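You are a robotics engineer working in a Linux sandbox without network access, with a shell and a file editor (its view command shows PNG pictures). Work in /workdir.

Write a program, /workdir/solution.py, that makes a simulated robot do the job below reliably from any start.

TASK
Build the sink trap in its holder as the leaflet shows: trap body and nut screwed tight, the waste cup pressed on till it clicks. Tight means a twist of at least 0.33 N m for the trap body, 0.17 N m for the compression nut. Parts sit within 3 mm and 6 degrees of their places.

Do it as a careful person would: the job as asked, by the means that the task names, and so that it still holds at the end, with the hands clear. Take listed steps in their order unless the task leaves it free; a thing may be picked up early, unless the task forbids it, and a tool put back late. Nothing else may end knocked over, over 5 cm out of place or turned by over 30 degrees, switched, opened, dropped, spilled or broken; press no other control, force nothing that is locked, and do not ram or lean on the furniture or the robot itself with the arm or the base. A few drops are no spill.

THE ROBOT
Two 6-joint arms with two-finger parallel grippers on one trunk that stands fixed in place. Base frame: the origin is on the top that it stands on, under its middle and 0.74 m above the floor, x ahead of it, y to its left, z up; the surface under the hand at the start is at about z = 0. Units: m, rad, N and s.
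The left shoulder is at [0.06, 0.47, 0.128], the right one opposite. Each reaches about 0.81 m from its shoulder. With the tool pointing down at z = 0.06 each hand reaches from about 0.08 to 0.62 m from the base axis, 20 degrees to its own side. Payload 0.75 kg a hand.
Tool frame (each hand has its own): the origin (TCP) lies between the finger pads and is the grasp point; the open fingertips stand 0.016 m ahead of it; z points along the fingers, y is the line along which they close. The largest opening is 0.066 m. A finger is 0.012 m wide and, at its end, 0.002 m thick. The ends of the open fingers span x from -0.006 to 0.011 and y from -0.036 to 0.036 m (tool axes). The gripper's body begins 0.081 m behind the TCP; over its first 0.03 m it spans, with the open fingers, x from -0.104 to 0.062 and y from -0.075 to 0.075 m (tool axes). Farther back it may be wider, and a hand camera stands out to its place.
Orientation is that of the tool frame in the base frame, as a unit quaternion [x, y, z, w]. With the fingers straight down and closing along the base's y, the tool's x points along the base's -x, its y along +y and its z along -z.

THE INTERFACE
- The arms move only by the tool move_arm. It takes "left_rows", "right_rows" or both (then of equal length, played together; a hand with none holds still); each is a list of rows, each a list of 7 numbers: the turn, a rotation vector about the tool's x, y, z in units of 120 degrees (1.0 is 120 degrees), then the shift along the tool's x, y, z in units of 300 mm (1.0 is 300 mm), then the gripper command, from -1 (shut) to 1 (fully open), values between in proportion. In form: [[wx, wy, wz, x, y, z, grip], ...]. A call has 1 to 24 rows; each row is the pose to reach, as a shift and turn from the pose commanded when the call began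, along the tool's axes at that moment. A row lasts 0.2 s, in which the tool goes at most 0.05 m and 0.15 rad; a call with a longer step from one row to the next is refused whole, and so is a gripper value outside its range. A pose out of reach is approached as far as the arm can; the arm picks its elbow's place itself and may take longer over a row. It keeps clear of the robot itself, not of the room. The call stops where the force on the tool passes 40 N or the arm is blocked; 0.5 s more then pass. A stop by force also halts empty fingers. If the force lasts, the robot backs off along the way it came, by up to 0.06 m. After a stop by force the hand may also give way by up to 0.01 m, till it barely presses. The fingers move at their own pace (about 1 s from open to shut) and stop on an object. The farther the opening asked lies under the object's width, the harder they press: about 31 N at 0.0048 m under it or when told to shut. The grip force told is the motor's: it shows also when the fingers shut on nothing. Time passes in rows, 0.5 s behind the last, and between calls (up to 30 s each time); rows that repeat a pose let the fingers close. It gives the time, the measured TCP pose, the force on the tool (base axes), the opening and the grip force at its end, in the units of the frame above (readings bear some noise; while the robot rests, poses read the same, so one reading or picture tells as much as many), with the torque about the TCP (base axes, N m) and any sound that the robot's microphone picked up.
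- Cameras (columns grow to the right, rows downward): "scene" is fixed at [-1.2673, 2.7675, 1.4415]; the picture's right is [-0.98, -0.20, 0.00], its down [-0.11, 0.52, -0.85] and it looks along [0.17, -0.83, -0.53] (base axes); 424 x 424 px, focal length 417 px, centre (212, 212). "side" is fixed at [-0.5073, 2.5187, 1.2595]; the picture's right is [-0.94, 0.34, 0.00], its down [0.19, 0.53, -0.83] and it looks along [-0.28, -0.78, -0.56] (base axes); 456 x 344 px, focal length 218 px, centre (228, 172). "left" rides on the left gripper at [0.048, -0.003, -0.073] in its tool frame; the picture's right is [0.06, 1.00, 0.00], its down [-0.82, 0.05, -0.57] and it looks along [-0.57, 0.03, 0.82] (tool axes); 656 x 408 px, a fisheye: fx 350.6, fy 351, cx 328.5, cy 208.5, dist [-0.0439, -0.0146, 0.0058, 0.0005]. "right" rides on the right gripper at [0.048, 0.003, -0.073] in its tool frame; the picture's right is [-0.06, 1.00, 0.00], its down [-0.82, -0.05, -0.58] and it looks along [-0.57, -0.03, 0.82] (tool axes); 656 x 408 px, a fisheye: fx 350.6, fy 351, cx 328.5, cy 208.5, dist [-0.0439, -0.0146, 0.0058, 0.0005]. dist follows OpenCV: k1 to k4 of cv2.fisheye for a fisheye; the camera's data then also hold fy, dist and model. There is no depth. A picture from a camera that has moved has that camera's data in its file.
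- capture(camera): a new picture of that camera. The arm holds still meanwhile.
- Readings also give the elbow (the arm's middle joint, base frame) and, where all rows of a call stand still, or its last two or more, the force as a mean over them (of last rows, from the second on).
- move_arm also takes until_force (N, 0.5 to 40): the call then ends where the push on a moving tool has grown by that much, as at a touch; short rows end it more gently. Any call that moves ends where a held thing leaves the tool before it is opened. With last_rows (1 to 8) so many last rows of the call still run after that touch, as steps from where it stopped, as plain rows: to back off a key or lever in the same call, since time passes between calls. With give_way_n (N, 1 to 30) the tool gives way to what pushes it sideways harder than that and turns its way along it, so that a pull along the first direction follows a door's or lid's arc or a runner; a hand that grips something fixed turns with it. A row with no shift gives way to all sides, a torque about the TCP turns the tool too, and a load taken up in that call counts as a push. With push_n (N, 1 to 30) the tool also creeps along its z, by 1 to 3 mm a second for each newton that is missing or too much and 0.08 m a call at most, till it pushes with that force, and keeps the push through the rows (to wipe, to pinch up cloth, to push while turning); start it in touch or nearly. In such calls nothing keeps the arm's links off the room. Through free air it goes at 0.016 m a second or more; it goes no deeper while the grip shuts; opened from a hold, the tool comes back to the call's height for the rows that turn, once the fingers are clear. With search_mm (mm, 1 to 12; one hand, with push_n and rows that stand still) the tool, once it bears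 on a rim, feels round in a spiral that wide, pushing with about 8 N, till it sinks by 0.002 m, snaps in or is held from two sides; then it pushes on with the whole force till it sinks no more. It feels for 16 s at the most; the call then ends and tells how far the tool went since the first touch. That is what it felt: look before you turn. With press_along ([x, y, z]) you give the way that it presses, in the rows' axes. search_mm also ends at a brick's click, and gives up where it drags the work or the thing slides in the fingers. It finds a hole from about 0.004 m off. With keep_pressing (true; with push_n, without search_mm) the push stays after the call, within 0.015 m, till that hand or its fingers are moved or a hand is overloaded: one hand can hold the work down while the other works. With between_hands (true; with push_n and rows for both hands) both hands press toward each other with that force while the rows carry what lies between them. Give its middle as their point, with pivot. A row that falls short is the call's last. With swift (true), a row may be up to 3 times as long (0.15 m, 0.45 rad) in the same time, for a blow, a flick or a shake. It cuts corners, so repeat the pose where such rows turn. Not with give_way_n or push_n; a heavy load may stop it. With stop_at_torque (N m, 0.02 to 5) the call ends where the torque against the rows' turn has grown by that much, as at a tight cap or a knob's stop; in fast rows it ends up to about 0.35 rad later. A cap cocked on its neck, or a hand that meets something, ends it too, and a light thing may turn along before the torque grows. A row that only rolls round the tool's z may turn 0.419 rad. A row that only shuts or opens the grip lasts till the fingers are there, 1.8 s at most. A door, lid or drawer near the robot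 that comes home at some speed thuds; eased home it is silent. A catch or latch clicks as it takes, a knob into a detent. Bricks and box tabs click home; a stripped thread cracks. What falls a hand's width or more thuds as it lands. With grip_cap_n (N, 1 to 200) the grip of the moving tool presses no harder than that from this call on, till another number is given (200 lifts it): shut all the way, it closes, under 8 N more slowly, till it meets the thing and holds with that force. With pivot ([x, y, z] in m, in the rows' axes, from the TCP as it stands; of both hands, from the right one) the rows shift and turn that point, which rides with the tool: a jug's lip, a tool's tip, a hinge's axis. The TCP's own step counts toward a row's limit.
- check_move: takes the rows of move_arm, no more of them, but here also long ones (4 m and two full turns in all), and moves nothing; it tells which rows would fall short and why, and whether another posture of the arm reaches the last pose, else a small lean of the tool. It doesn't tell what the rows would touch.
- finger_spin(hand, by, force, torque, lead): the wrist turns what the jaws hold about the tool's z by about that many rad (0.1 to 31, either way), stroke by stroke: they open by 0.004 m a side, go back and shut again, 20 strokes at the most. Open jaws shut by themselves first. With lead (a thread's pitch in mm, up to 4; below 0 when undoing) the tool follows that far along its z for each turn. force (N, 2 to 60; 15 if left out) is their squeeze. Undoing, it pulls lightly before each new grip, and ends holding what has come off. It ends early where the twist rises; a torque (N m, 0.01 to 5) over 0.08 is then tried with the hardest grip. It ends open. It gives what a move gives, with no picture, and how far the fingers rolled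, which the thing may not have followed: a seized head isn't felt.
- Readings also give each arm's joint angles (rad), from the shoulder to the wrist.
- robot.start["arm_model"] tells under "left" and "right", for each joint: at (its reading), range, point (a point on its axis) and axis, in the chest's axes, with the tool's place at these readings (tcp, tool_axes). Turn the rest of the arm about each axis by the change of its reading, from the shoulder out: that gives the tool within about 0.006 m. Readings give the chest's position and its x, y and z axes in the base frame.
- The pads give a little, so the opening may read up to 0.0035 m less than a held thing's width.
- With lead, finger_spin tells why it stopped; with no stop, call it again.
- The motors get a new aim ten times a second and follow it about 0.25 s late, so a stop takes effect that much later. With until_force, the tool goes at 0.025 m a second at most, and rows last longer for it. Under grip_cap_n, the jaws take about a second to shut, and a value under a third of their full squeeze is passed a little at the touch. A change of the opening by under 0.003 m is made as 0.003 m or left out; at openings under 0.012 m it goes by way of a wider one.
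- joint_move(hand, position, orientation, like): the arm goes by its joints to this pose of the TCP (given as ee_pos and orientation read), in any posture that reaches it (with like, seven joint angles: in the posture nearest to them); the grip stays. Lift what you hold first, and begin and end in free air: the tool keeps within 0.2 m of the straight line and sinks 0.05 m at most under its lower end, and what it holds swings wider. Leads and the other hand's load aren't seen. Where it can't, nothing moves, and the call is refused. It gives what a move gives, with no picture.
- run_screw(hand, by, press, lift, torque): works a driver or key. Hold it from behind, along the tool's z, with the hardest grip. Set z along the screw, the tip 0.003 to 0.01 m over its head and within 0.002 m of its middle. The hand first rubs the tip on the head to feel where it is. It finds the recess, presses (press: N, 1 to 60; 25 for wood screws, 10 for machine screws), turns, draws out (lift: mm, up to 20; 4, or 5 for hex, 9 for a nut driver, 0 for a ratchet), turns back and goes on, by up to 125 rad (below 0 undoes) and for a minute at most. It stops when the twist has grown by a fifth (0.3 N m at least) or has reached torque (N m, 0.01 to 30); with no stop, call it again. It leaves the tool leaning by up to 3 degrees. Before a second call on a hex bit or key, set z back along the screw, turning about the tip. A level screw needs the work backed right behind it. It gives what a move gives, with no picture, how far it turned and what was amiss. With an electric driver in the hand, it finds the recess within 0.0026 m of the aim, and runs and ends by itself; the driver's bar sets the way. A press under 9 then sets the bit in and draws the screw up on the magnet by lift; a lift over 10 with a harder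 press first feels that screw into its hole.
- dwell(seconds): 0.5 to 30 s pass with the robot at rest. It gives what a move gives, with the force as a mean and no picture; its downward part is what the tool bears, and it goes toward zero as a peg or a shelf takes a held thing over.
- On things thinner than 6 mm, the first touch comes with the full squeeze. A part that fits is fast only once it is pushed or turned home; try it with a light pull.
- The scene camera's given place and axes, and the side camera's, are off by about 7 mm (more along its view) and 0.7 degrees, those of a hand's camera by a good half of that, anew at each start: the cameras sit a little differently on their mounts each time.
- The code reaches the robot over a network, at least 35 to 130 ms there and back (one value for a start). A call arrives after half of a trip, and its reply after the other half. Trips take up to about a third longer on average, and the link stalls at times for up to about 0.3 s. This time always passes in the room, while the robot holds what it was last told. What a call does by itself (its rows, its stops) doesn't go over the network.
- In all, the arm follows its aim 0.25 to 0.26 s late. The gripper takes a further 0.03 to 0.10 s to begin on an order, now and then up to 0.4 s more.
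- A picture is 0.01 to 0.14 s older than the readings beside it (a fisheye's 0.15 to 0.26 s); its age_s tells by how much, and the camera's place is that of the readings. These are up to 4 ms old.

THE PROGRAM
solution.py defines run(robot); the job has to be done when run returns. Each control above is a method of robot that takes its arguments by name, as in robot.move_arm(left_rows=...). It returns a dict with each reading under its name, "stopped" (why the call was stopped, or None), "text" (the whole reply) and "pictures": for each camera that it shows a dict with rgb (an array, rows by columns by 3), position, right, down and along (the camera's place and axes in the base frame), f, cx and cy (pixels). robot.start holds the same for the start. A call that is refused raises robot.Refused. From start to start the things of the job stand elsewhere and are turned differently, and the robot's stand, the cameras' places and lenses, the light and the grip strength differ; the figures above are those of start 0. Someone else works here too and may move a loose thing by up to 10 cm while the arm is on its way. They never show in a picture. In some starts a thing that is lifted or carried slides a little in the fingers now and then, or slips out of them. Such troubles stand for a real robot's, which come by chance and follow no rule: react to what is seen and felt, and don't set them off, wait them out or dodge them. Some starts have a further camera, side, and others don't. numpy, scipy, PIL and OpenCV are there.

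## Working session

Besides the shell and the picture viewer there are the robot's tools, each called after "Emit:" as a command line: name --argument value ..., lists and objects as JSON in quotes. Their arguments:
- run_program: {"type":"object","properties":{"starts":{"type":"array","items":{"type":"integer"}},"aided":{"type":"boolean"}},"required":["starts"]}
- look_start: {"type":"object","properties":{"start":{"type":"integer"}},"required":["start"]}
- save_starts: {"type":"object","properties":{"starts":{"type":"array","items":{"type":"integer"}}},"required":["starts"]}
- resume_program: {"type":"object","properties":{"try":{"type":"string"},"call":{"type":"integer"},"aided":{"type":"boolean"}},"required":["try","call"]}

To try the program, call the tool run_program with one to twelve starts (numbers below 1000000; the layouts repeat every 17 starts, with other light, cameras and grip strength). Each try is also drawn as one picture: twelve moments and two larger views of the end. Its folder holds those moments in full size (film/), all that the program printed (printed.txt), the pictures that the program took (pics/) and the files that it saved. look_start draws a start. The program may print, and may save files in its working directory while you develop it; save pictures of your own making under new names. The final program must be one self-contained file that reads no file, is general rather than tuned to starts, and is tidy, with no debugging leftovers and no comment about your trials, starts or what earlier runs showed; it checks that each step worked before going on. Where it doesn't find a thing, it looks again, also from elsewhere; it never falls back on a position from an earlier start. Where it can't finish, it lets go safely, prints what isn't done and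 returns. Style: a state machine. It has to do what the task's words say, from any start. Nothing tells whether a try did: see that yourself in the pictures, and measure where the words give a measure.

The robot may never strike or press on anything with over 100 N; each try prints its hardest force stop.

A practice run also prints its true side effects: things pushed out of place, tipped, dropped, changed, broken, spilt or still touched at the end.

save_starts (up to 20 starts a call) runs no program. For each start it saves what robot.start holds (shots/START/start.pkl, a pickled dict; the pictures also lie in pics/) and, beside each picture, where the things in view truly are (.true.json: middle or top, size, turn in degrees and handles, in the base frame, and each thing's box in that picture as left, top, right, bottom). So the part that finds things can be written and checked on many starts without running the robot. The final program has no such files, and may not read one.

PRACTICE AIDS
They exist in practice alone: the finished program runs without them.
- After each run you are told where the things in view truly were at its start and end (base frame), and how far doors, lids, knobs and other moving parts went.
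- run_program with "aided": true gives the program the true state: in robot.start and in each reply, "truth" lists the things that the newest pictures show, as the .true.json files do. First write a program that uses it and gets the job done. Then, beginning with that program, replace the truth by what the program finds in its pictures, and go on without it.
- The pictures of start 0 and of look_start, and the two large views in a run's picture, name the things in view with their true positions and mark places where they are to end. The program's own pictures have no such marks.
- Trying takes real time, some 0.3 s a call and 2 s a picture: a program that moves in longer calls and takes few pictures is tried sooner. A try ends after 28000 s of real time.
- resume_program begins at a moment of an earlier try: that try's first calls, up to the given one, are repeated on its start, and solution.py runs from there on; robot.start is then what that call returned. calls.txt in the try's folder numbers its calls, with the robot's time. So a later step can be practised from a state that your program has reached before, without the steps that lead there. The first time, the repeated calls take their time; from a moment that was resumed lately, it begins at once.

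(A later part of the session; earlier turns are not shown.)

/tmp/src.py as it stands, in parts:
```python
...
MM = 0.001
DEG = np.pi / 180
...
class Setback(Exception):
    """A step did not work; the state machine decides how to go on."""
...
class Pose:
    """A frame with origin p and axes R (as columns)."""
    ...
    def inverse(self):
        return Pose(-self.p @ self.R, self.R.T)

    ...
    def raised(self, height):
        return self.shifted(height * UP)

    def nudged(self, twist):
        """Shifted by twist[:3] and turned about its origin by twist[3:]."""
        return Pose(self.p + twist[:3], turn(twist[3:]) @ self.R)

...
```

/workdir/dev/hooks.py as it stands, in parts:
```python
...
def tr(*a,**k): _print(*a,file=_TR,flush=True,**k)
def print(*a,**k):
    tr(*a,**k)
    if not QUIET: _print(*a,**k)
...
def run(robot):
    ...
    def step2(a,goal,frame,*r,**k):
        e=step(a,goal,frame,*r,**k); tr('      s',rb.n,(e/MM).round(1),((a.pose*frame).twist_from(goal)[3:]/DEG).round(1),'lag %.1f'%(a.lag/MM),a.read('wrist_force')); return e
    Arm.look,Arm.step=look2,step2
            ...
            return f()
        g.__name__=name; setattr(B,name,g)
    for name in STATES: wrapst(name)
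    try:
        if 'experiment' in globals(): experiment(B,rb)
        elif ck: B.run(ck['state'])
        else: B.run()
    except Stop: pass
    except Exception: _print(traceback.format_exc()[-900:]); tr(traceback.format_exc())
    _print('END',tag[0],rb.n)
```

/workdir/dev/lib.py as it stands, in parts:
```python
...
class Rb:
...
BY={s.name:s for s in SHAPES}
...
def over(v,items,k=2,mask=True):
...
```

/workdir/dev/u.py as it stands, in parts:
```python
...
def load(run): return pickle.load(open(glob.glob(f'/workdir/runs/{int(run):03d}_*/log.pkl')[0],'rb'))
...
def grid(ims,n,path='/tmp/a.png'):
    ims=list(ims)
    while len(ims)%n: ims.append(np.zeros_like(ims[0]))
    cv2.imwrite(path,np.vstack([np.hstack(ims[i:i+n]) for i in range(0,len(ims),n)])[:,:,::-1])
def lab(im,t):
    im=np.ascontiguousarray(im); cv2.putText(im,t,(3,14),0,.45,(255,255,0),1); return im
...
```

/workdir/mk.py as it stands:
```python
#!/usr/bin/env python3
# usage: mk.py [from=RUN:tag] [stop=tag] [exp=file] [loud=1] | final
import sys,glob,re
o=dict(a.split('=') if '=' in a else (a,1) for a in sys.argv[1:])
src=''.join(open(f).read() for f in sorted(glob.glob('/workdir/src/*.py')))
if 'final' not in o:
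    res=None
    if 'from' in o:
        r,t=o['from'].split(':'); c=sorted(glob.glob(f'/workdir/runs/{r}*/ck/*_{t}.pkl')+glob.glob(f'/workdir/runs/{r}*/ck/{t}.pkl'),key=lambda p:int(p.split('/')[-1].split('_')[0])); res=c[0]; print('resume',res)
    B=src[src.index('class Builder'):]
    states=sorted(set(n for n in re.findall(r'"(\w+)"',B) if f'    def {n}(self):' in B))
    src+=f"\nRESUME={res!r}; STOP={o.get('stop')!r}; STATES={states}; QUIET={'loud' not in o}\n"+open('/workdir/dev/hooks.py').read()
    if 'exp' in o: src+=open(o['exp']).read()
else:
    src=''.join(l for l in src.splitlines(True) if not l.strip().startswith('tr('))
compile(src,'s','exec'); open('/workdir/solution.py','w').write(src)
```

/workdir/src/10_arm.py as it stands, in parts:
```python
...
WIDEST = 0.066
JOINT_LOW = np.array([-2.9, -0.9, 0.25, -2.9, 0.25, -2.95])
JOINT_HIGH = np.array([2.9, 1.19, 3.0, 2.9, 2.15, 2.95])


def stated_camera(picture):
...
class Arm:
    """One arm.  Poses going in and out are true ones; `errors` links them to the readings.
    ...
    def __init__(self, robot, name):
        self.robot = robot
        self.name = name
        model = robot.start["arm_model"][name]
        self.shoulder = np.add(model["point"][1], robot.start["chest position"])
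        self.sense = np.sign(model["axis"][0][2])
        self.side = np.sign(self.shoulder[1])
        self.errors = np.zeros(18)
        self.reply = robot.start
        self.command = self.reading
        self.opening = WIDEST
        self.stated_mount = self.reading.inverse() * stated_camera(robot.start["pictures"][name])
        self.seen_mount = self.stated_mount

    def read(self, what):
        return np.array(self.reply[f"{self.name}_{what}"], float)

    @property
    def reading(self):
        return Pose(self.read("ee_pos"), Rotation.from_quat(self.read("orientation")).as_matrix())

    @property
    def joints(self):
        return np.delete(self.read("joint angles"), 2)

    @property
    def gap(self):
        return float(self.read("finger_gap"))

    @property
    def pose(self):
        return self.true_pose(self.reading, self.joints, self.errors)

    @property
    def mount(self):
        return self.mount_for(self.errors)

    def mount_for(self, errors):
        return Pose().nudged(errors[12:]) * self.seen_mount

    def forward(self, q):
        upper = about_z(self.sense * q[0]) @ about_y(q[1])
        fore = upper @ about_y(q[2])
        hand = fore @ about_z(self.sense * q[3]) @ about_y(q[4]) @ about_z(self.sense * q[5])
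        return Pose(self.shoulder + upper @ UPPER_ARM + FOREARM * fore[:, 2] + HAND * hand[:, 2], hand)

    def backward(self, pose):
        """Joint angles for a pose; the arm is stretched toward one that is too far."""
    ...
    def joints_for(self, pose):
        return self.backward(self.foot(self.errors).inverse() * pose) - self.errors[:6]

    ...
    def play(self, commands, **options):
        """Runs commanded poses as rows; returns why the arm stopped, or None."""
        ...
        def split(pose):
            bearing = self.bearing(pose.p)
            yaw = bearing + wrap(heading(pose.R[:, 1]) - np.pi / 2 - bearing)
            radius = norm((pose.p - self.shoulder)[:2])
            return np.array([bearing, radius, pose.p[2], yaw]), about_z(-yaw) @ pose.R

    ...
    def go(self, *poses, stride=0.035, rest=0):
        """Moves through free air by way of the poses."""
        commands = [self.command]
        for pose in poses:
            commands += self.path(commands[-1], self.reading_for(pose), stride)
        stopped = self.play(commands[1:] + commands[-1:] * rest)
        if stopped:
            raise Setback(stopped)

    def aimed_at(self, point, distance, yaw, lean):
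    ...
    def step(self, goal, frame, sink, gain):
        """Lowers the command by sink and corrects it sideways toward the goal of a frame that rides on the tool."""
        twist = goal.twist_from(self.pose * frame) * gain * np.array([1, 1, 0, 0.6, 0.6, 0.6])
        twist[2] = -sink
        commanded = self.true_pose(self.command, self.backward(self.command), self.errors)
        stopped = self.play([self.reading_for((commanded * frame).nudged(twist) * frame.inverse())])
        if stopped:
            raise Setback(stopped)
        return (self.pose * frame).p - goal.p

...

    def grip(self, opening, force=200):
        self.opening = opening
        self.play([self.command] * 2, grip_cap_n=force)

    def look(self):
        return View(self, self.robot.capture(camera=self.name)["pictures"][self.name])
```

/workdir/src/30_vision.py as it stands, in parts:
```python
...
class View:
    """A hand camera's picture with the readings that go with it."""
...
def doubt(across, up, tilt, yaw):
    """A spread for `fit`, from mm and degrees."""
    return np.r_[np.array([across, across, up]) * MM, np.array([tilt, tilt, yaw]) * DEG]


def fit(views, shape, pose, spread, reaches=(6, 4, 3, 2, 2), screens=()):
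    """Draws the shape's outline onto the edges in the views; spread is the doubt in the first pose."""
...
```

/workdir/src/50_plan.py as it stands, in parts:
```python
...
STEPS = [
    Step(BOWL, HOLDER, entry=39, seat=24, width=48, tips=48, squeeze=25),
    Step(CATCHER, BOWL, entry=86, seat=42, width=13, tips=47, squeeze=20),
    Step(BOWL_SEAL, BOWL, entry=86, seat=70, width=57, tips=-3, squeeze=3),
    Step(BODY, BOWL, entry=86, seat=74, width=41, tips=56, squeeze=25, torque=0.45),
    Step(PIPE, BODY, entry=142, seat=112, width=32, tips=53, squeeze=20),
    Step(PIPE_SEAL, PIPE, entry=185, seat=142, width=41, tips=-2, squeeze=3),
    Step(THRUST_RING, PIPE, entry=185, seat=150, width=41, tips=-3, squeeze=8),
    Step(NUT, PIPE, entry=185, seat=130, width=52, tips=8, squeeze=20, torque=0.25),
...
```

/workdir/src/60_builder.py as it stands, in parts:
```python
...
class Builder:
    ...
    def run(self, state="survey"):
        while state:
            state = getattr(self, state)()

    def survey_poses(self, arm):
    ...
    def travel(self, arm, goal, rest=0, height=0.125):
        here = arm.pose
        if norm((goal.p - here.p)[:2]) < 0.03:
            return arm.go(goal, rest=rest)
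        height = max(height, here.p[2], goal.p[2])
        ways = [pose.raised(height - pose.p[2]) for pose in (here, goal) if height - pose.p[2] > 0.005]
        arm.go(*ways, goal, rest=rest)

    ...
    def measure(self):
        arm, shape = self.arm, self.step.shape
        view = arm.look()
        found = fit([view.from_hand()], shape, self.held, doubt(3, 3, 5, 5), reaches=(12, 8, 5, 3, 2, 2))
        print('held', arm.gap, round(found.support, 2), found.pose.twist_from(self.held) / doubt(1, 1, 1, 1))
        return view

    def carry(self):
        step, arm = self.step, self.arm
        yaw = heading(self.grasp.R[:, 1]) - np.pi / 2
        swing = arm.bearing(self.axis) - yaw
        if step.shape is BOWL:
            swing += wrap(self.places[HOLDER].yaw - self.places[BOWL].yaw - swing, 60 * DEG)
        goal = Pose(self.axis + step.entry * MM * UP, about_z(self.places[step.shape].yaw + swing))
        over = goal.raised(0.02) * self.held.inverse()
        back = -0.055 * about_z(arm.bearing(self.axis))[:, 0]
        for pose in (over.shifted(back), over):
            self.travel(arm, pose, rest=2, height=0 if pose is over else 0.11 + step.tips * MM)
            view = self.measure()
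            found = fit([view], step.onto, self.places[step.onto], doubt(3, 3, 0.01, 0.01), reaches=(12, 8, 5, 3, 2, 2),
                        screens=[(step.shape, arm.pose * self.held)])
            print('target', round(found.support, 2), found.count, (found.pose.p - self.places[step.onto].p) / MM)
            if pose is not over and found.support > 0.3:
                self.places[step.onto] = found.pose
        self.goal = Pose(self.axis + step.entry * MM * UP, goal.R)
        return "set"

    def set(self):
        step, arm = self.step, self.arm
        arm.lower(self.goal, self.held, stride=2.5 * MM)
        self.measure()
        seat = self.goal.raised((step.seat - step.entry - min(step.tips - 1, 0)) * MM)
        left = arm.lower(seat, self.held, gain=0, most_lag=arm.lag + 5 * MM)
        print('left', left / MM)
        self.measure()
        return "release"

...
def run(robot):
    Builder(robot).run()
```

```bash
cd /workdir && cut -c1-210 runs/011_start0/trace.txt; cat >> dev/lib.py <<'E'
def _dec(x,A):
    if not isinstance(x,tuple): return x
    return {'#P':lambda:Pose(x[1],x[2]),'#S':lambda:BY[x[1]],'#A':lambda:A[x[1]],'#D':lambda:{_dec(k,A):_dec(v,A) for k,v in x[1]},'#L':lambda:[_dec(v,A) for v in x[1]]}[x[0]]()
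def restore(ck):
    B=Builder(Rb(ck['start'])); A={a.name:a for a in B.arms}
    for k,v in ck['B'].items():
        try: setattr(B,k,_dec(v,A))
        except AttributeError: pass
    for h in A:
        for k,v in ck['A'][h].items(): setattr(A[h],k,_dec(v,A))
    return B,A
def views(run,sel=None):
    out=[]
    for path in sorted(glob.glob(f'/workdir/runs/{run}*/views.pkl')):
        f=open(path,'rb')
        while 1:
            try: d=pickle.load(f)
            except EOFError: break
            if sel and not (sel(d) if callable(sel) else d['n'] in sel or d['tag'] in sel): continue
            B,A=restore(d); v=View(A[d['arm']],d['pic']); v.B=B; v.n=d['n']; v.tag=d['tag']; v.run=path.split('/')[-2]; v.T={t['name']:t for t in d['truth'] or []}; out.append(v)
    return out
E
cat > dev/show.py <<'E'
# show.py RUN n|tag ... [raw] [k=..] [c=cols] [full]
from lib import *
a=sys.argv[2:]; o=dict(x.split('=') for x in a if '=' in x); k=float(o.get('k',1))
sel=[int(x) if x.isdigit() else x for x in a]
for x in a:
    if '-' in x: sel+=list(range(int(x.split('-')[0]),int(x.split('-')[1])+1))
ims=[]
for v in views(sys.argv[1],sel):
    P=dict(v.B.places)
    if v.B.held is not None and v.B.done<len(STEPS) and v.arm.opening<.01: P[v.B.step.shape]=v.arm.pose*v.B.held
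    im=over(v,[] if 'raw' in a else list(P.items()),k,mask=False)[::-1,::-1]
    if 'full' not in a: im=im[:,int(130*k):int(526*k)]
    ims.append(lab(im,f'{v.n} {v.tag}'))
grid(ims,int(o.get('c',min(len(ims),1990//ims[0].shape[1]))))
E
cd dev; python3 show.py 011 44-200 raw
```

```text
== 0survey call 0 t 0
   view 4
   view 6
   view 8
   view 10
   view 13
   view 15
   view 17
   view 19
   view 21
   view 23
   view 26
   view 28
   view 30
   view 32
   view 35
   view 37
   view 39
   view 41
   view 43
   view 45
trap holder 0.57; trap bowl 0.63; sediment catcher 0.57; bowl seal 0.75; trap body 0.49; inlet pipe 0.64; pipe seal 0.72; thrust ring 0.83; compression nut 0.70; waste cup 0.42; strainer basket 0.61; 62 [0.21 0
== 0plan call 46 t 72.9
plan trap bowl left [31.59  0.   15.  ]
== 0pick call 46 t 72.9
   view 48 [('holder', [0.346, 0.06], [0.0, 0.039], 0, 132.0), ('p bowl', [0.364, 0.4], [0.004, 0.066], 0, -81.0)]
   view 50 [('holder', [0.346, 0.06], [0.0, 0.039], 0, 132.0), ('p bowl', [0.364, 0.4], [0.004, 0.066], 0, -81.0)]
   view 52 [('holder', [0.346, 0.06], [0.0, 0.039], 0, 132.0), ('p bowl', [0.364, 0.4], [0.004, 0.066], 0, -81.0)]
pick 0.7952588939801802 [ 1.25  0.22 -1.15] 91.77319433326886
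      s 53 [-0.3 -2.4 33.3] [-0.6 -0.2 -0. ] lag 4.0 [ 0.5 -0.2  2.7]
      s 54 [ 0.2 -0.4 28.4] [-0.5 -0.2  0. ] lag 4.0 [ 1.6 -1.1  4.1]
      s 55 [ 0.3  1.1 24. ] [-0.1  0.1  0.1] lag 4.6 [0.6 0.1 3.4]
      s 56 [ 0.3  1.3 18.9] [-0.1  0.1  0.2] lag 4.5 [ 1.3 -0.2  3.7]
      s 57 [ 0.4 -0.7 13.9] [ 0.2 -0.1 -0.1] lag 4.6 [ 1.3 -0.1  2.7]
      s 58 [ 0.1 -0.7  9.3] [ 0.1 -0.1 -0.2] lag 5.0 [ 1.  -0.3  3.2]
      s 59 [-0.4 -0.7  4.4] [ 0.2 -0.  -0.1] lag 5.1 [ 1.  -0.4  4. ]
      s 60 [ 0.1  0.4 -0.4] [-0.1  0.1 -0.3] lag 4.7 [ 1.2 -0.2  3.3]
gap 0.0463 24.4
   view 63 [('holder', [0.346, 0.06], [0.0, 0.039], 0, 132.0), ('p bowl', [0.36, 0.399], [0.027, 0.09], 1, -81.0)]
held 0.0463 0.72 [-0.39 -0.17 -0.65  0.11 -0.17 -2.58]
== 0carry call 63 t 119.3
   view 65 [('holder', [0.346, 0.06], [0.0, 0.039], 0, 132.0), ('p bowl', [0.315, 0.103], [0.065, 0.127], 1, -162.0)]
held 0.0463 0.75 [-0.41 -0.25 -0.56  0.15 -0.23 -3.8 ]
target 0.94 1 [ 0.06  0.08 -0.  ]
   view 67 [('holder', [0.346, 0.06], [0.0, 0.039], 0, 132.0), ('p bowl', [0.346, 0.061], [0.059, 0.121], 0, -162.0)]
held 0.0463 0.64 [-0.34 -0.3  -0.6   0.2  -0.24 -5.29]
target 0.77 47 [ 0.12 -0.69 -0.61]
== 0set call 67 t 124.8
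      s 68 [ 1.   1.2 18.4] [ 0.2 -0.  -0.2] lag 1.0 [-4.2  6.  -1.2]
      s 69 [ 1.5  0.7 17.2] [ 0.2 -0.3 -0. ] lag 2.3 [-3.5  4.2  0.1]
      s 70 [ 1.3 -1.4 16.8] [-0.2 -0.2  0. ] lag 4.3 [ 1.2 -1.   3.1]
      s 71 [-0.   0.1 10.8] [-0.1 -0.1  0.1] lag 0.8 [ 2.7 -3.9  2.7]
      s 72 [-0.   0.1  8.9] [-0.1 -0.1  0.2] lag 1.5 [ 2.9 -4.2  2.4]
      s 73 [ 0.3 -0.4  8.6] [-0.2 -0.1  0.1] lag 3.6 [-0.1 -0.3  2.4]
      s 74 [ 0.4 -0.7  6.8] [-0.3 -0.2  0.2] lag 4.3 [ 1.1 -2.1  2.1]
      s 75 [ 0.  -0.4  4.4] [-0.2  0.  -0.1] lag 4.3 [-0.7  0.2  1.9]
      s 76 [ 0.2 -0.7  2.9] [-0.2  0.  -0. ] lag 5.3 [ 1.  -0.4  2.7]
      s 77 [ 0.1 -0.1 -0.5] [ 0.  -0.1 -0. ] lag 4.4 [0.8 0.3 2.6]
   view 78 [('holder', [0.346, 0.06], [0.0, 0.039], 0, 132.0), ('p bowl', [0.345, 0.06], [0.04, 0.102], 0, -162.0)]
held 0.0463 0.78 [-0.31 -0.32 -0.59  0.24 -0.15 -4.7 ]
      s 79 [ 0.1 -0.4 11.8] [-0.1 -0.2  0. ] lag 4.8 [ 0.  -1.1  2.5]
      s 80 [ 0.8 -0.4 11. ] [ 0.  -0.3  0. ] lag 7.0 [1.8 0.2 6.8]
      s 81 [ 0.8  0.5 10.4] [ 0.1 -0.4 -0.2] lag 9.4 [ 1.5 -1.3 12.6]
      s 82 [ 0.7  0.7 10. ] [-0.2 -0.3 -0.5] lag 12.0 [ 2.  -1.6 15.1]
left 10.02899065821073
   view 83 [('holder', [0.346, 0.06], [0.0, 0.039], 0, 132.0), ('p bowl', [0.346, 0.06], [0.035, 0.098], 0, -162.0)]
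held 0.0463 0.79 [-0.2  -0.29 -0.57  0.19 -0.02 -4.7 ]
== 0release call 83 t 135.7
   view 87 [('holder', [0.346, 0.06], [0.0, 0.039], 0, 132.0), ('p bowl', [0.346, 0.06], [0.025, 0.087], 0, -168.0)]
   view 89 [('holder', [0.346, 0.06], [0.0, 0.039], 0, 132.0), ('p bowl', [0.346, 0.06], [0.025, 0.087], 0, -168.0)]
check 0.59 [-0.12 -0.76 24.2 ]
== 1plan call 89 t 142.1
plan sediment catcher left [ 35.41   0.   -60.  ]
== 1pick call 89 t 142.1
   view 91 [('p bowl', [0.346, 0.06], [0.025, 0.087], 0, -168.0), ('atcher', [0.382, 0.281], [0.004, 0.063], 0, -81.0)]
pick 0.6278563113128879 [-0.06 -0.25  0.28] -8.57289146831826e-06
      s 92 [ 0.1 -1.5 30.7] [-0.4 -0.4  0.2] lag 4.3 [-0.5  0.7  2.4]
      s 93 [-0.2 -1.2 26.8] [-0.4 -0.3  0. ] lag 5.4 [ 0.5 -0.6  2.7]
      s 94 [-0.2 -0.3 22.4] [-0.3 -0.  -0.4] lag 6.0 [ 0.8 -0.6  3.5]
      s 95 [-0.   0.6 15.8] [ 0.  -0.   0.1] lag 4.5 [ 1.4 -0.5  3.8]
      s 96 [ 0.4  0.5 11.6] [ 0.  -0.2  0.1] lag 5.2 [ 1.6 -0.9  4. ]
      s 97 [0.4 0.5 6.2] [ 0.1 -0.   0.2] lag 4.8 [ 0.9 -0.8  3.3]
      s 98 [0.6 0.  1.6] [-0.1 -0.1 -0.3] lag 5.2 [ 1.7 -1.4  3.1]
      s 99 [ 0.5 -0.3 -0.7] [-0.1 -0.2 -0.3] lag 4.5 [ 0.4 -1.2  2.5]
gap 0.0119 17.8
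   view 102 [('p bowl', [0.346, 0.06], [0.025, 0.087], 0, -168.0), ('atcher', [0.379, 0.282], [0.028, 0.088], 1, -81.0)]
held 0.0119 0.86 [ 1.09  0.46 -1.03 -0.38 -1.55 -0.64]
== 1carry call 102 t 155.3
   view 104 [('p bowl', [0.346, 0.06], [0.025, 0.087], 0, -168.0), ('atcher', [0.313, 0.104], [0.104, 0.164], 0, -46.0)]
held 0.0119 0.86 [ 1.08  0.53 -1.21 -0.61 -1.8   0.98]
target 0.94 27 [ 0.03  0.12 -0.01]
   view 106 [('p bowl', [0.346, 0.06], [0.025, 0.087], 0, -168.0), ('atcher', [0.345, 0.06], [0.104, 0.163], 1, -46.0)]
held 0.0119 0.81 [ 1.05  0.51 -1.01 -0.53 -1.65  0.15]
target 0.6 160 [ 0.65 -0.35 -0.7 ]
== 1set call 106 t 159.4
      s 107 [-0.5 -0.5 18.9] [ 0.2 -0.  -0.1] lag 1.5 [-1.7  1.7  0.7]
      s 108 [ 0.3 -1.7 16.7] [-0.1 -0.1 -0.1] lag 1.7 [ 2.4 -4.6  3.6]
      s 109 [ 0.3 -0.7 12.1] [ 0.1 -0.1 -0.1] lag -0.3 [ 4.2 -5.5  3.7]
      s 110 [ 0.3 -0.5  8.9] [ 0.1 -0.1 -0. ] lag -1.0 [ 4.5 -5.8  2.5]
      s 111 [0.6 0.1 6.8] [ 0.2 -0.  -0. ] lag -0.6 [ 3.9 -7.1  3.2]
      s 112 [0.5 0.6 3.5] [0.3 0.1 0. ] lag -1.4 [ 4.1 -7.3  3.3]
      s 113 [ 0.4  0.9 -1.3] [0.3 0.1 0.1] lag -3.6 [ 7.  -9.1  3.6]
   view 114 [('p bowl', [0.346, 0.06], [0.025, 0.087], 0, -168.0), ('atcher', [0.346, 0.061], [0.084, 0.143], 1, -46.0)]
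held 0.0119 0.78 [ 1.09  0.48 -0.97 -0.49 -1.58 -0.06]
      s 115 [-0.1  1.4 39.7] [ 0.3  0.2 -0.1] lag -3.6 [ 6.1 -9.2  1.9]
      s 116 [ 0.2  0.9 37.5] [ 0.2 -0.  -0. ] lag -2.8 [ 5.3 -6.5  2.1]
      s 117 [-0.1  1.3 34. ] [ 0.2  0.1 -0. ] lag -3.3 [ 5.3 -8.2  2.5]
      s 118 [ 0.4  0.7 32.9] [ 0.1 -0.1 -0. ] lag -1.4 [ 5.1 -6.9  1.9]
      s 119 [ 0.3  0.8 30.2] [ 0.1 -0.1  0. ] lag -1.1 [ 4.5 -7.4  2.2]
      s 120 [-0.1  1.  26.2] [ 0.1 -0.1 -0. ] lag -2.1 [ 4.7 -7.9  2. ]
      s 121 [ 0.3  0.6 25.8] [ 0.  -0.2 -0. ] lag 0.5 [ 3.7 -6.3  2.7]
      s 122 [-0.1  1.3 21.5] [-0. -0.  0.] lag -0.8 [ 4.3 -7.   2. ]
      s 123 [ 0.1  0.9 19.8] [-0.1 -0.1  0. ] lag 0.5 [ 4.1 -6.2  2.4]
      s 124 [ 0.6  0.7 17.5] [-0.2 -0.3  0.1] lag 1.0 [ 3.9 -5.3  2.8]
      s 125 [ 0.1  1.3 14.4] [-0.1 -0.2  0.1] lag 0.9 [ 3.7 -5.4  2. ]
      s 126 [ 0.7  0.7 13.4] [-0.3 -0.4  0. ] lag 2.9 [ 3.  -3.8  2.7]
left 13.36484140323311
   view 127 [('p bowl', [0.346, 0.061], [0.025, 0.087], 0, -168.0), ('atcher', [0.346, 0.061], [0.054, 0.114], 1, -46.0)]
held 0.0119 0.3 [-1.92  0.05  2.45  0.27 -2.07  0.38]
== 1release call 127 t 174.2
   view 131 [('p bowl', [0.346, 0.061], [0.025, 0.087], 0, -168.0), ('atcher', [0.346, 0.061], [0.041, 0.1], 0, -45.0)]
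   view 133 [('p bowl', [0.346, 0.061], [0.025, 0.087], 0, -168.0), ('atcher', [0.346, 0.061], [0.041, 0.1], 0, -45.0)]
check 0.23 [-0.14  1.4  40.83]
== 2plan call 133 t 181.2
plan bowl seal left [23.09  0.   15.  ]
== 2pick call 133 t 181.2
   view 135 [('p bowl', [0.346, 0.061], [0.025, 0.087], 0, -168.0), ('l seal', [0.298, 0.268], [0.012, 0.017], 0, -81.0)]
pick 0.8098749617415586 [ 0.51  0.01 -0.32] -2.649940268468462e-06
      s 136 [ 0.4 -0.9 27.3] [-0.3 -0.4 -0.2] lag 4.5 [ 0.1 -1.5  2.8]
      s 137 [ 0.2 -1.  22.8] [-0.3 -0.4 -0.2] lag 4.9 [ 1.3 -1.4  3.8]
      s 138 [ 0.5 -1.2 17.8] [-0.1 -0.2 -0. ] lag 4.9 [ 0.6 -1.4  3.5]
      s 139 [-0.1 -0.5 12. ] [-0.1 -0.2  0. ] lag 4.1 [ 0.3 -0.7  4.7]
      s 140 [ 0.1 -0.6  6.8] [-0.1 -0.2 -0.1] lag 3.9 [ 0.3 -1.5  3.7]
      s 141 [-0.3 -0.2  1.4] [-0. -0. -0.] lag 3.5 [-0.1 -1.2  2.7]
      s 142 [ 0.3  0.7 -0.3] [ 0.1  0.2 -0. ] lag 3.2 [ 0.2 -1.2  2.9]
gap 0.0567 2.9
   #144 move_arm: stopped in row 6 (left hand): the held thing left the tool; the commanded pose is now the measured one
Traceback (most recent call last):
  File "solution.py", line 1060, in run
    else: B.run()
          ~~~~~^^
  File "solution.py", line 843, in run
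    state = getattr(self, state)()
  File "solution.py", line 1054, in g
    return f()
  File "solution.py", line 926, in pick
    arm.go(self.grasp.raised(0.03), stride=0.01, rest=2)
    ~~~~~~^^^^^^^^^^^^^^^^^^^^^^^^^^^^^^^^^^^^^^^^^^^^^^
  File "solution.py", line 260, in go
    raise Setback(stopped)
<run_path>.Setback: stopped in row 6 (left hand): the held thing left the tool; the commanded pose is now the measured one
```

View /tmp/a.png

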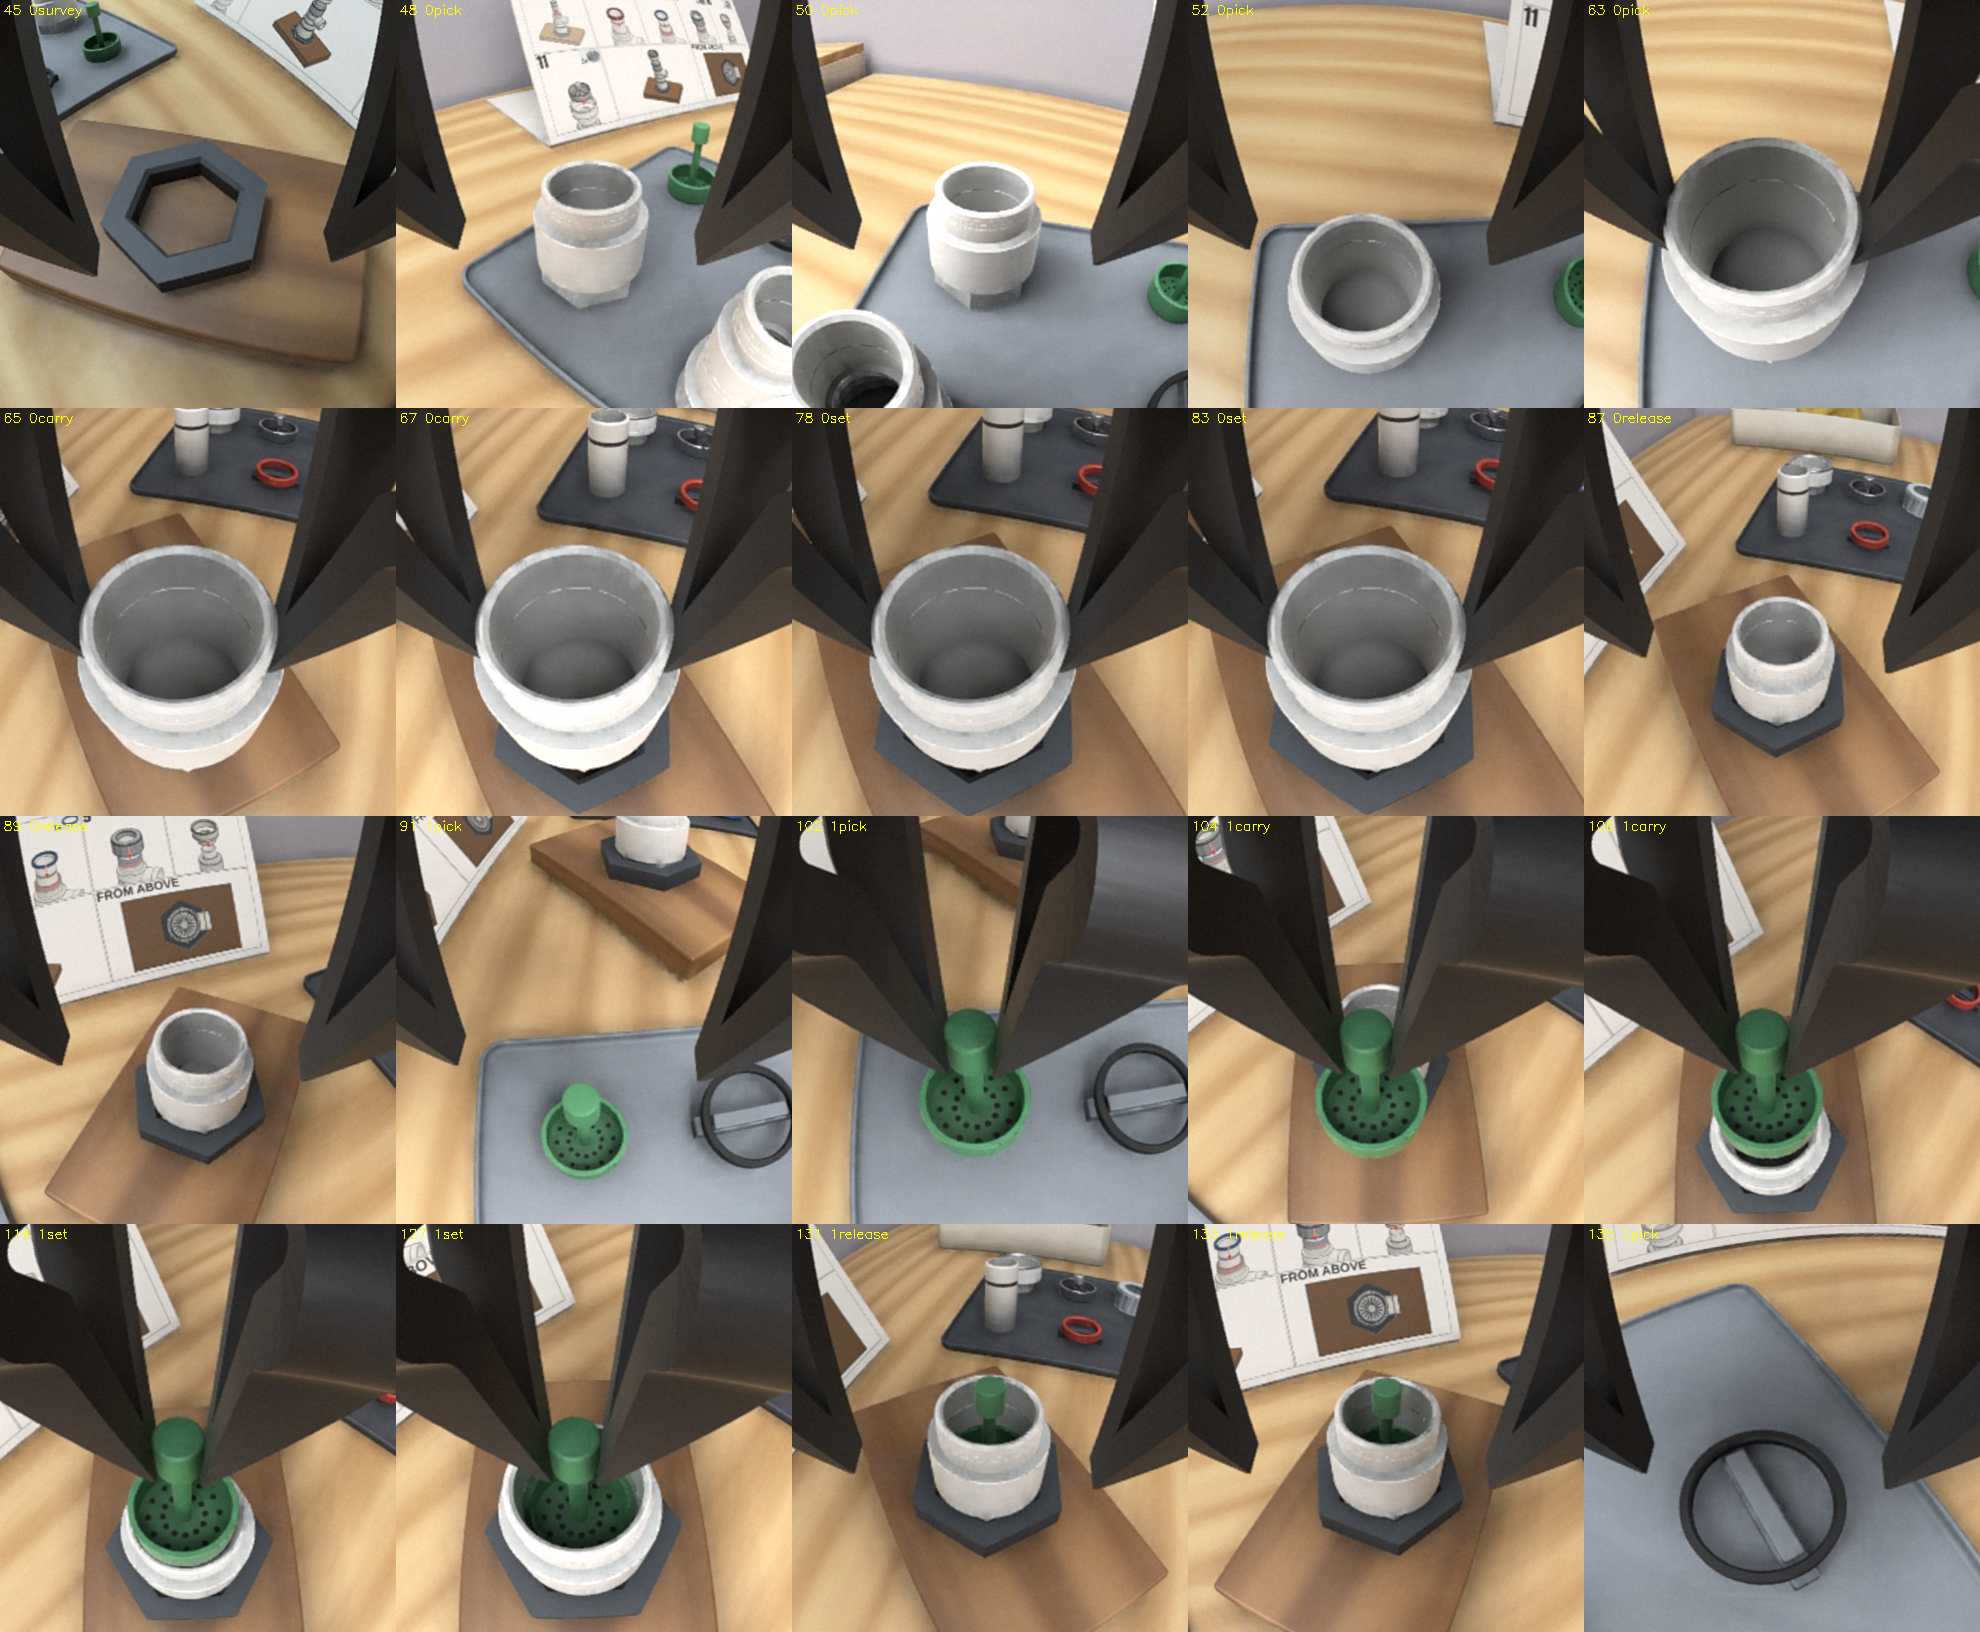

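```bash
cd /workdir && python3 - <<'E'
s=open('/workdir/src/10_arm.py').read()
old=s[s.index("    @property\n    def lag"):s.index("    def grip(")]
s=s.replace(old,'''    @property
    def push(self):
        return self.read("wrist_force")[2]

    def lower(self, goal, frame=Pose(), stride=3 * MM, gain=0.6, most=7.0):
        """Sinks stepwise to the goal; returns the height left when the push reaches `most` before."""
        height = (self.pose * frame).p[2] - goal.p[2]
        while height > 0.5 * MM and self.push < most:
            height = self.step(goal, frame, np.clip(height, MM, stride), gain)[2]
        return height

    def lift(self, height, frame=Pose()):
        """Rises stepwise, so that the joints' friction does not drag the hand aside."""
        goal = (self.pose * frame).raised(height)
        while self.step(goal, frame, -3 * MM, 0.9)[2] < 0:
            if self.push < -15:
                raise Setback("the hand is caught")

''')
open('/workdir/src/10_arm.py','w').write(s)
s=open('/workdir/src/60_builder.py').read()
s=s.replace("gain=0, most_lag=arm.lag + 5 * MM)","gain=0.2, most=9)")
s=s.replace("        arm.go(self.grasp.raised(0.03)","        arm.lift(0.008, self.held)\n        arm.go(self.grasp.raised(0.03)")
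s=s.replace('''doubt(1, 1, 1, 1))
        return view''','''doubt(1, 1, 1, 1))
        if found.support > 0.45:
            self.held = found.pose
        return view''')
s=s.replace("doubt(3, 3, 5, 5), reaches","doubt(3, 3, 5, 0.01), reaches")
old=s[s.index("        back = -0.055"):s.index("        self.goal = Pose(")]
s=s.replace(old,'''        self.travel(arm, over, rest=2, height=0.11 + step.tips * MM)
        view = self.measure()
        found = fit([view], step.onto, self.places[step.onto], doubt(3, 3, 0.01, 0.01), reaches=(12, 8, 5, 3, 2, 2),
                    screens=[(step.shape, arm.pose * self.held)])
        print('target', round(found.support, 2), found.count, (found.pose.p - self.places[step.onto].p) / MM)
''')
s=s.replace("arm.lower(self.goal, self.held, stride=2.5 * MM)","arm.lower(self.goal.raised(0.002), self.held, stride=2.5 * MM)")
open('/workdir/src/60_builder.py','w').write(s)
E
sed -i "s/'lag %.1f'%(a.lag\/MM),//" dev/hooks.py
sed -i 's/tips=-3, squeeze=3/tips=-3, squeeze=6/; s/tips=-2, squeeze=3/tips=-2, squeeze=6/' src/50_plan.py
cat > dev/e2.py <<'E'
def experiment(B,rb):
    grip=Arm.grip
    def g2(a,o,f=200):
        if o==0 and B.step.tips<0:
            for k in (3,6,10,15,25): grip(a,0,k); tr('squash',k,a.gap,a.read('grasp_force'))
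            a.look()
        grip(a,o,f)
    Arm.grip=g2
    B.run('pick')
E
./mk.py from=011:2pick stop=3release exp=dev/e2.py
```

```text
resume /workdir/runs/011_start0/ck/133_2pick.pkl
```

Emit:
resume_program --try "011_start0" --call 133 --aided true

```text
start 0: the program ran to its end; ended at 203 s after 22 calls; force stops 0; side effects: none; picture: runs/012_start0/film.png
truly, at the start (base frame, m): trap holder middle [0.346, 0.06, 0.02], turned 132.0 degrees; trap bowl middle [0.364, 0.4, 0.035], turned -81.0 degrees; sediment catcher middle [0.382, 0.281, 0.034], turned -81.0 degrees; bowl seal middle [0.298, 0.268, 0.015], turned -81.0 degrees; inlet pipe middle [0.385, -0.15, 0.041], turned -90.0 degrees; pipe seal middle [0.3, -0.15, 0.016], turned -90.0 degrees; thrust ring middle [0.22, -0.15, 0.015], turned -90.0 degrees; strainer basket middle [0.307, -0.26, 0.02], turned -90.0 degrees; trap body middle [0.249, 0.405, 0.038], turned 146.0 degrees; compression nut middle [0.23, -0.26, 0.018], turned -90.0 degrees; waste cup middle [0.385, -0.26, 0.024], turned -90.0 degrees; grey parts tray middle [0.299, 0.329, 0.008], turned -81.0 degrees; black parts tray middle [0.305, -0.215, 0.008], turned -90.0 degrees; sink trap leaflet middle [0.598, 0.107, 0.133], turned -94.0 degrees
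truly, at the end (base frame, m): trap holder middle [0.346, 0.06, 0.02], turned 132.0 degrees; trap bowl middle [0.346, 0.061, 0.056], turned -168.0 degrees; sediment catcher middle [0.346, 0.061, 0.071], turned -45.0 degrees; bowl seal middle [0.297, 0.269, 0.015], turned -81.0 degrees; inlet pipe middle [0.385, -0.15, 0.041], turned -90.0 degrees; thrust ring middle [0.22, -0.15, 0.015], turned -90.0 degrees; strainer basket middle [0.307, -0.26, 0.02], turned -90.0 degrees; trap body middle [0.248, 0.406, 0.038], turned 146.0 degrees; compression nut middle [0.23, -0.26, 0.018], turned -90.0 degrees; waste cup middle [0.385, -0.26, 0.024], turned -90.0 degrees; grey parts tray middle [0.298, 0.33, 0.008], turned -82.0 degrees; black parts tray middle [0.305, -0.215, 0.008], turned -90.0 degrees; yellow t-shirt middle [0.398, -0.525, 0.036], its own corners (two of the hem, then the upper outer ends) [[0.363, -0.469, 0.006], [0.377, -0.509, 0.006], [0.348, -0.604, 0.009], [0.491, -0.488, 0.005]], the middle of its top edge [0.444, -0.605, 0.013], 25% lying open; washing basket middle [0.41, -0.518, 0.038], turned -180.0 degrees; sink trap leaflet middle [0.598, 0.107, 0.133], turned -94.0 degrees
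Traceback (most recent call last):
  File "solution.py", line 1063, in run
    if 'experiment' in globals(): experiment(B,rb)
                                  ~~~~~~~~~~^^^^^^
  File "solution.py", line 1077, in experiment
    B.run('pick')
    ~~~~~^^^^^^^^
  File "solution.py", line 849, in run
    state = getattr(self, state)()
  File "solution.py", line 1059, in g
    return f()
  File "solution.py", line 933, in pick
    arm.go(self.grasp.raised(0.03), stride=0.01, rest=2)
    ~~~~~~^^^^^^^^^^^^^^^^^^^^^^^^^^^^^^^^^^^^^^^^^^^^^^
  File "solution.py", line 260, in go
    raise Setback(stopped)
<run_path>.Setback: stopped in row 3 (left hand): the held thing left the tool; the commanded pose is now the measured one

END 2pick 155
```

```bash
cd /workdir && cut -c1-160 runs/012_start0/trace.txt | sed -n 9,26p; ls runs/012_start0/ runs/012_start0/film; cd dev; python3 show.py 012 140-200 raw k=2
```

```text
      s 141 [-0.4 -0.2  2.4] [-0.1 -0.  -0. ] [1.4 0.2 3.5]
      s 142 [ 0.2 -0.5 -0.5] [-0.1 -0.  -0.1] [ 0.9 -0.4  3.8]
squash 3 0.0567 2.7
squash 6 0.0566 5.5
squash 10 0.0563 9.4
squash 15 0.0561 14.6
squash 25 0.0559 24.3
   view 148 [('p bowl', [0.346, 0.061], [0.025, 0.087], 0, -168.0), ('l seal', [0.297, 0.268], [0.012, 0.017], 0, -82.0)]
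gap 0.0564 8.1
      s 150 [ 0.1 -0.1 -8. ] [-0.  0.  0.] [ 2.4 -1.7 -1.4]
      s 151 [-1.6  1.2 -8. ] [ 0.3  0.4 -0.2] [ 3.3 -1.2 -4.4]
      s 152 [-2.3  2.2 -6.9] [ 0.8  0.8 -0.2] [ 0.   0.3 -5.3]
      s 153 [-1.2  1.2 -4.1] [ 0.4  0.4 -0. ] [ 0.1  0.9 -4.8]
      s 154 [ 0.6 -0.5  0.1] [0.  0.3 0.3] [-0.8  1.2 -3.8]
   #155 move_arm: stopped in row 3 (left hand): the held thing left the tool; the commanded pose is now the measured one
Traceback (most recent call last):
  File "solution.py", line 1063, in run
    if 'experiment' in globals(): experiment(B,rb)
runs/012_start0/:
calls.txt
ck
film
film.png
pics
printed.txt
solution.py
trace.txt
views.pkl

runs/012_start0/film:
00_0s.png
01_14s.png
02_33s.png
03_47s.png
04_61s.png
05_73s.png
06_115s.png
07_130s.png
08_146s.png
09_162s.png
10_191s.png
11_203s.png
```

View /tmp/a.png

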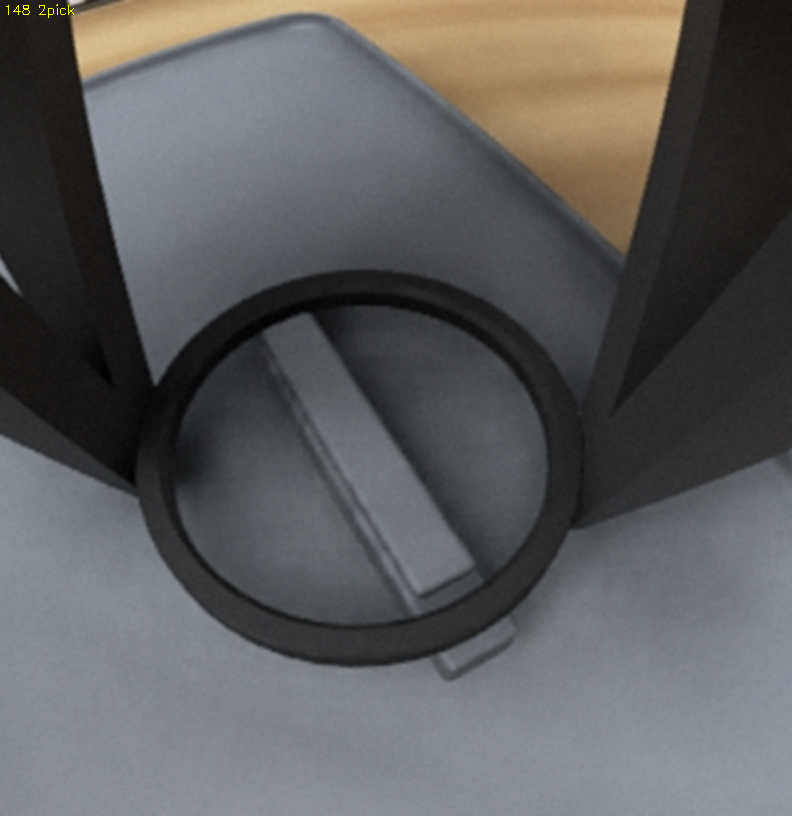

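```bash
cd /workdir && python3 - <<'E'
s=open('/workdir/src/10_arm.py').read()
s=s.replace('''JOINT_HIGH = np.array([2.9, 1.19, 3.0, 2.9, 2.15, 2.95])
''','''JOINT_HIGH = np.array([2.9, 1.19, 3.0, 2.9, 2.15, 2.95])
JOINT_DRAG = np.array([0.07, 0.55, 0.25, 0.1, 0.07, 0.07]) * DEG     # how far friction keeps a joint behind
''')
s=s.replace('''        self.opening = WIDEST
''','''        self.drag = np.zeros(6)
        self.opening = WIDEST
''')
s=s.replace('''                self.command = self.reading
                return self.reply["stopped"]
            self.command = batch[-1]
''','''                self.command, self.drag = self.reading, np.zeros(6)
                return self.reply["stopped"]
            for change in np.diff([self.backward(command) for command in [self.command] + batch], axis=0):
                self.drag = np.clip(self.drag + change, -JOINT_DRAG, JOINT_DRAG)
            self.command = batch[-1]
''')
old=s[s.index("        commanded = self.true_pose"):s.index("        if stopped:\n            raise Setback(stopped)\n        return (self.pose")]
s=s.replace(old,'''        change = self.joints_for((self.pose * frame).nudged(twist) * frame.inverse()) - self.joints_for(self.pose)
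        slack = (np.sign(change) * JOINT_DRAG - self.drag) * np.minimum(abs(change) / (0.1 * DEG), 1)
        stopped = self.play([self.forward(self.backward(self.command) + change + slack)])
''')
s=s.replace("-3 * MM, 0.9)","-2.5 * MM, 0.7)")
open('/workdir/src/10_arm.py','w').write(s)
s=open('/workdir/src/60_builder.py').read()
s=s.replace('''        while state:
            state = getattr(self, state)()
''','''        setbacks = 0
        while state and setbacks < 3:
            try:
                state = getattr(self, state)()
            except Setback as setback:
                print(setback)
                setbacks += 1
                self.arm.grip(WIDEST)
                state = "plan"
''')
open('/workdir/src/60_builder.py','w').write(s)
E
sed -i 's/squeeze=6/squeeze=15/; s/squeeze=8/squeeze=15/' src/50_plan.py; sed -i 's/format_exc()\[-900:\]/format_exc()[-400:]/' dev/hooks.py
./mk.py from=011:2pick stop=3release
```

```text
resume /workdir/runs/011_start0/ck/133_2pick.pkl
```

Emit:
resume_program --try "011_start0" --call 133 --aided true

```text
start 0: the program ran to its end; ended at 232 s after 51 calls; force stops 0; side effects: none; picture: runs/013_start0/film.png
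truly, at the start (base frame, m): trap holder middle [0.346, 0.06, 0.02], turned 132.0 degrees; trap bowl middle [0.364, 0.4, 0.035], turned -81.0 degrees; sediment catcher middle [0.382, 0.281, 0.034], turned -81.0 degrees; bowl seal middle [0.298, 0.268, 0.015], turned -81.0 degrees; inlet pipe middle [0.385, -0.15, 0.041], turned -90.0 degrees; pipe seal middle [0.3, -0.15, 0.016], turned -90.0 degrees; thrust ring middle [0.22, -0.15, 0.015], turned -90.0 degrees; strainer basket middle [0.307, -0.26, 0.02], turned -90.0 degrees; trap body middle [0.249, 0.405, 0.038], turned 146.0 degrees; compression nut middle [0.23, -0.26, 0.018], turned -90.0 degrees; waste cup middle [0.385, -0.26, 0.024], turned -90.0 degrees; grey parts tray middle [0.299, 0.329, 0.008], turned -81.0 degrees; black parts tray middle [0.305, -0.215, 0.008], turned -90.0 degrees; sink trap leaflet middle [0.598, 0.107, 0.133], turned -94.0 degrees
truly, at the end (base frame, m): trap holder middle [0.346, 0.06, 0.02], turned 132.0 degrees; trap bowl middle [0.346, 0.061, 0.056], turned -168.0 degrees; sediment catcher middle [0.346, 0.061, 0.071], turned -45.0 degrees; bowl seal middle [0.292, 0.273, 0.016], turned -64.0 degrees; inlet pipe middle [0.385, -0.15, 0.041], turned -90.0 degrees; pipe seal middle [0.3, -0.15, 0.016], turned -90.0 degrees; thrust ring middle [0.22, -0.15, 0.015], turned -90.0 degrees; strainer basket middle [0.307, -0.26, 0.02], turned -90.0 degrees; trap body middle [0.248, 0.403, 0.038], turned 145.0 degrees; compression nut middle [0.23, -0.26, 0.018], turned -90.0 degrees; waste cup middle [0.385, -0.26, 0.024], turned -90.0 degrees; grey parts tray middle [0.297, 0.328, 0.008], turned -82.0 degrees; black parts tray middle [0.305, -0.215, 0.008], turned -90.0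 degrees; yellow t-shirt middle [0.398, -0.525, 0.036], its own corners (two of the hem, then the upper outer ends) [[0.363, -0.469, 0.006], [0.377, -0.509, 0.006], [0.348, -0.604, 0.009], [0.491, -0.488, 0.005]], the middle of its top edge [0.444, -0.605, 0.013], 25% lying open; washing basket middle [0.41, -0.518, 0.038], turned -180.0 degrees; sink trap leaflet middle [0.598, 0.107, 0.133], turned -94.0 degrees
END 2carry 184
```

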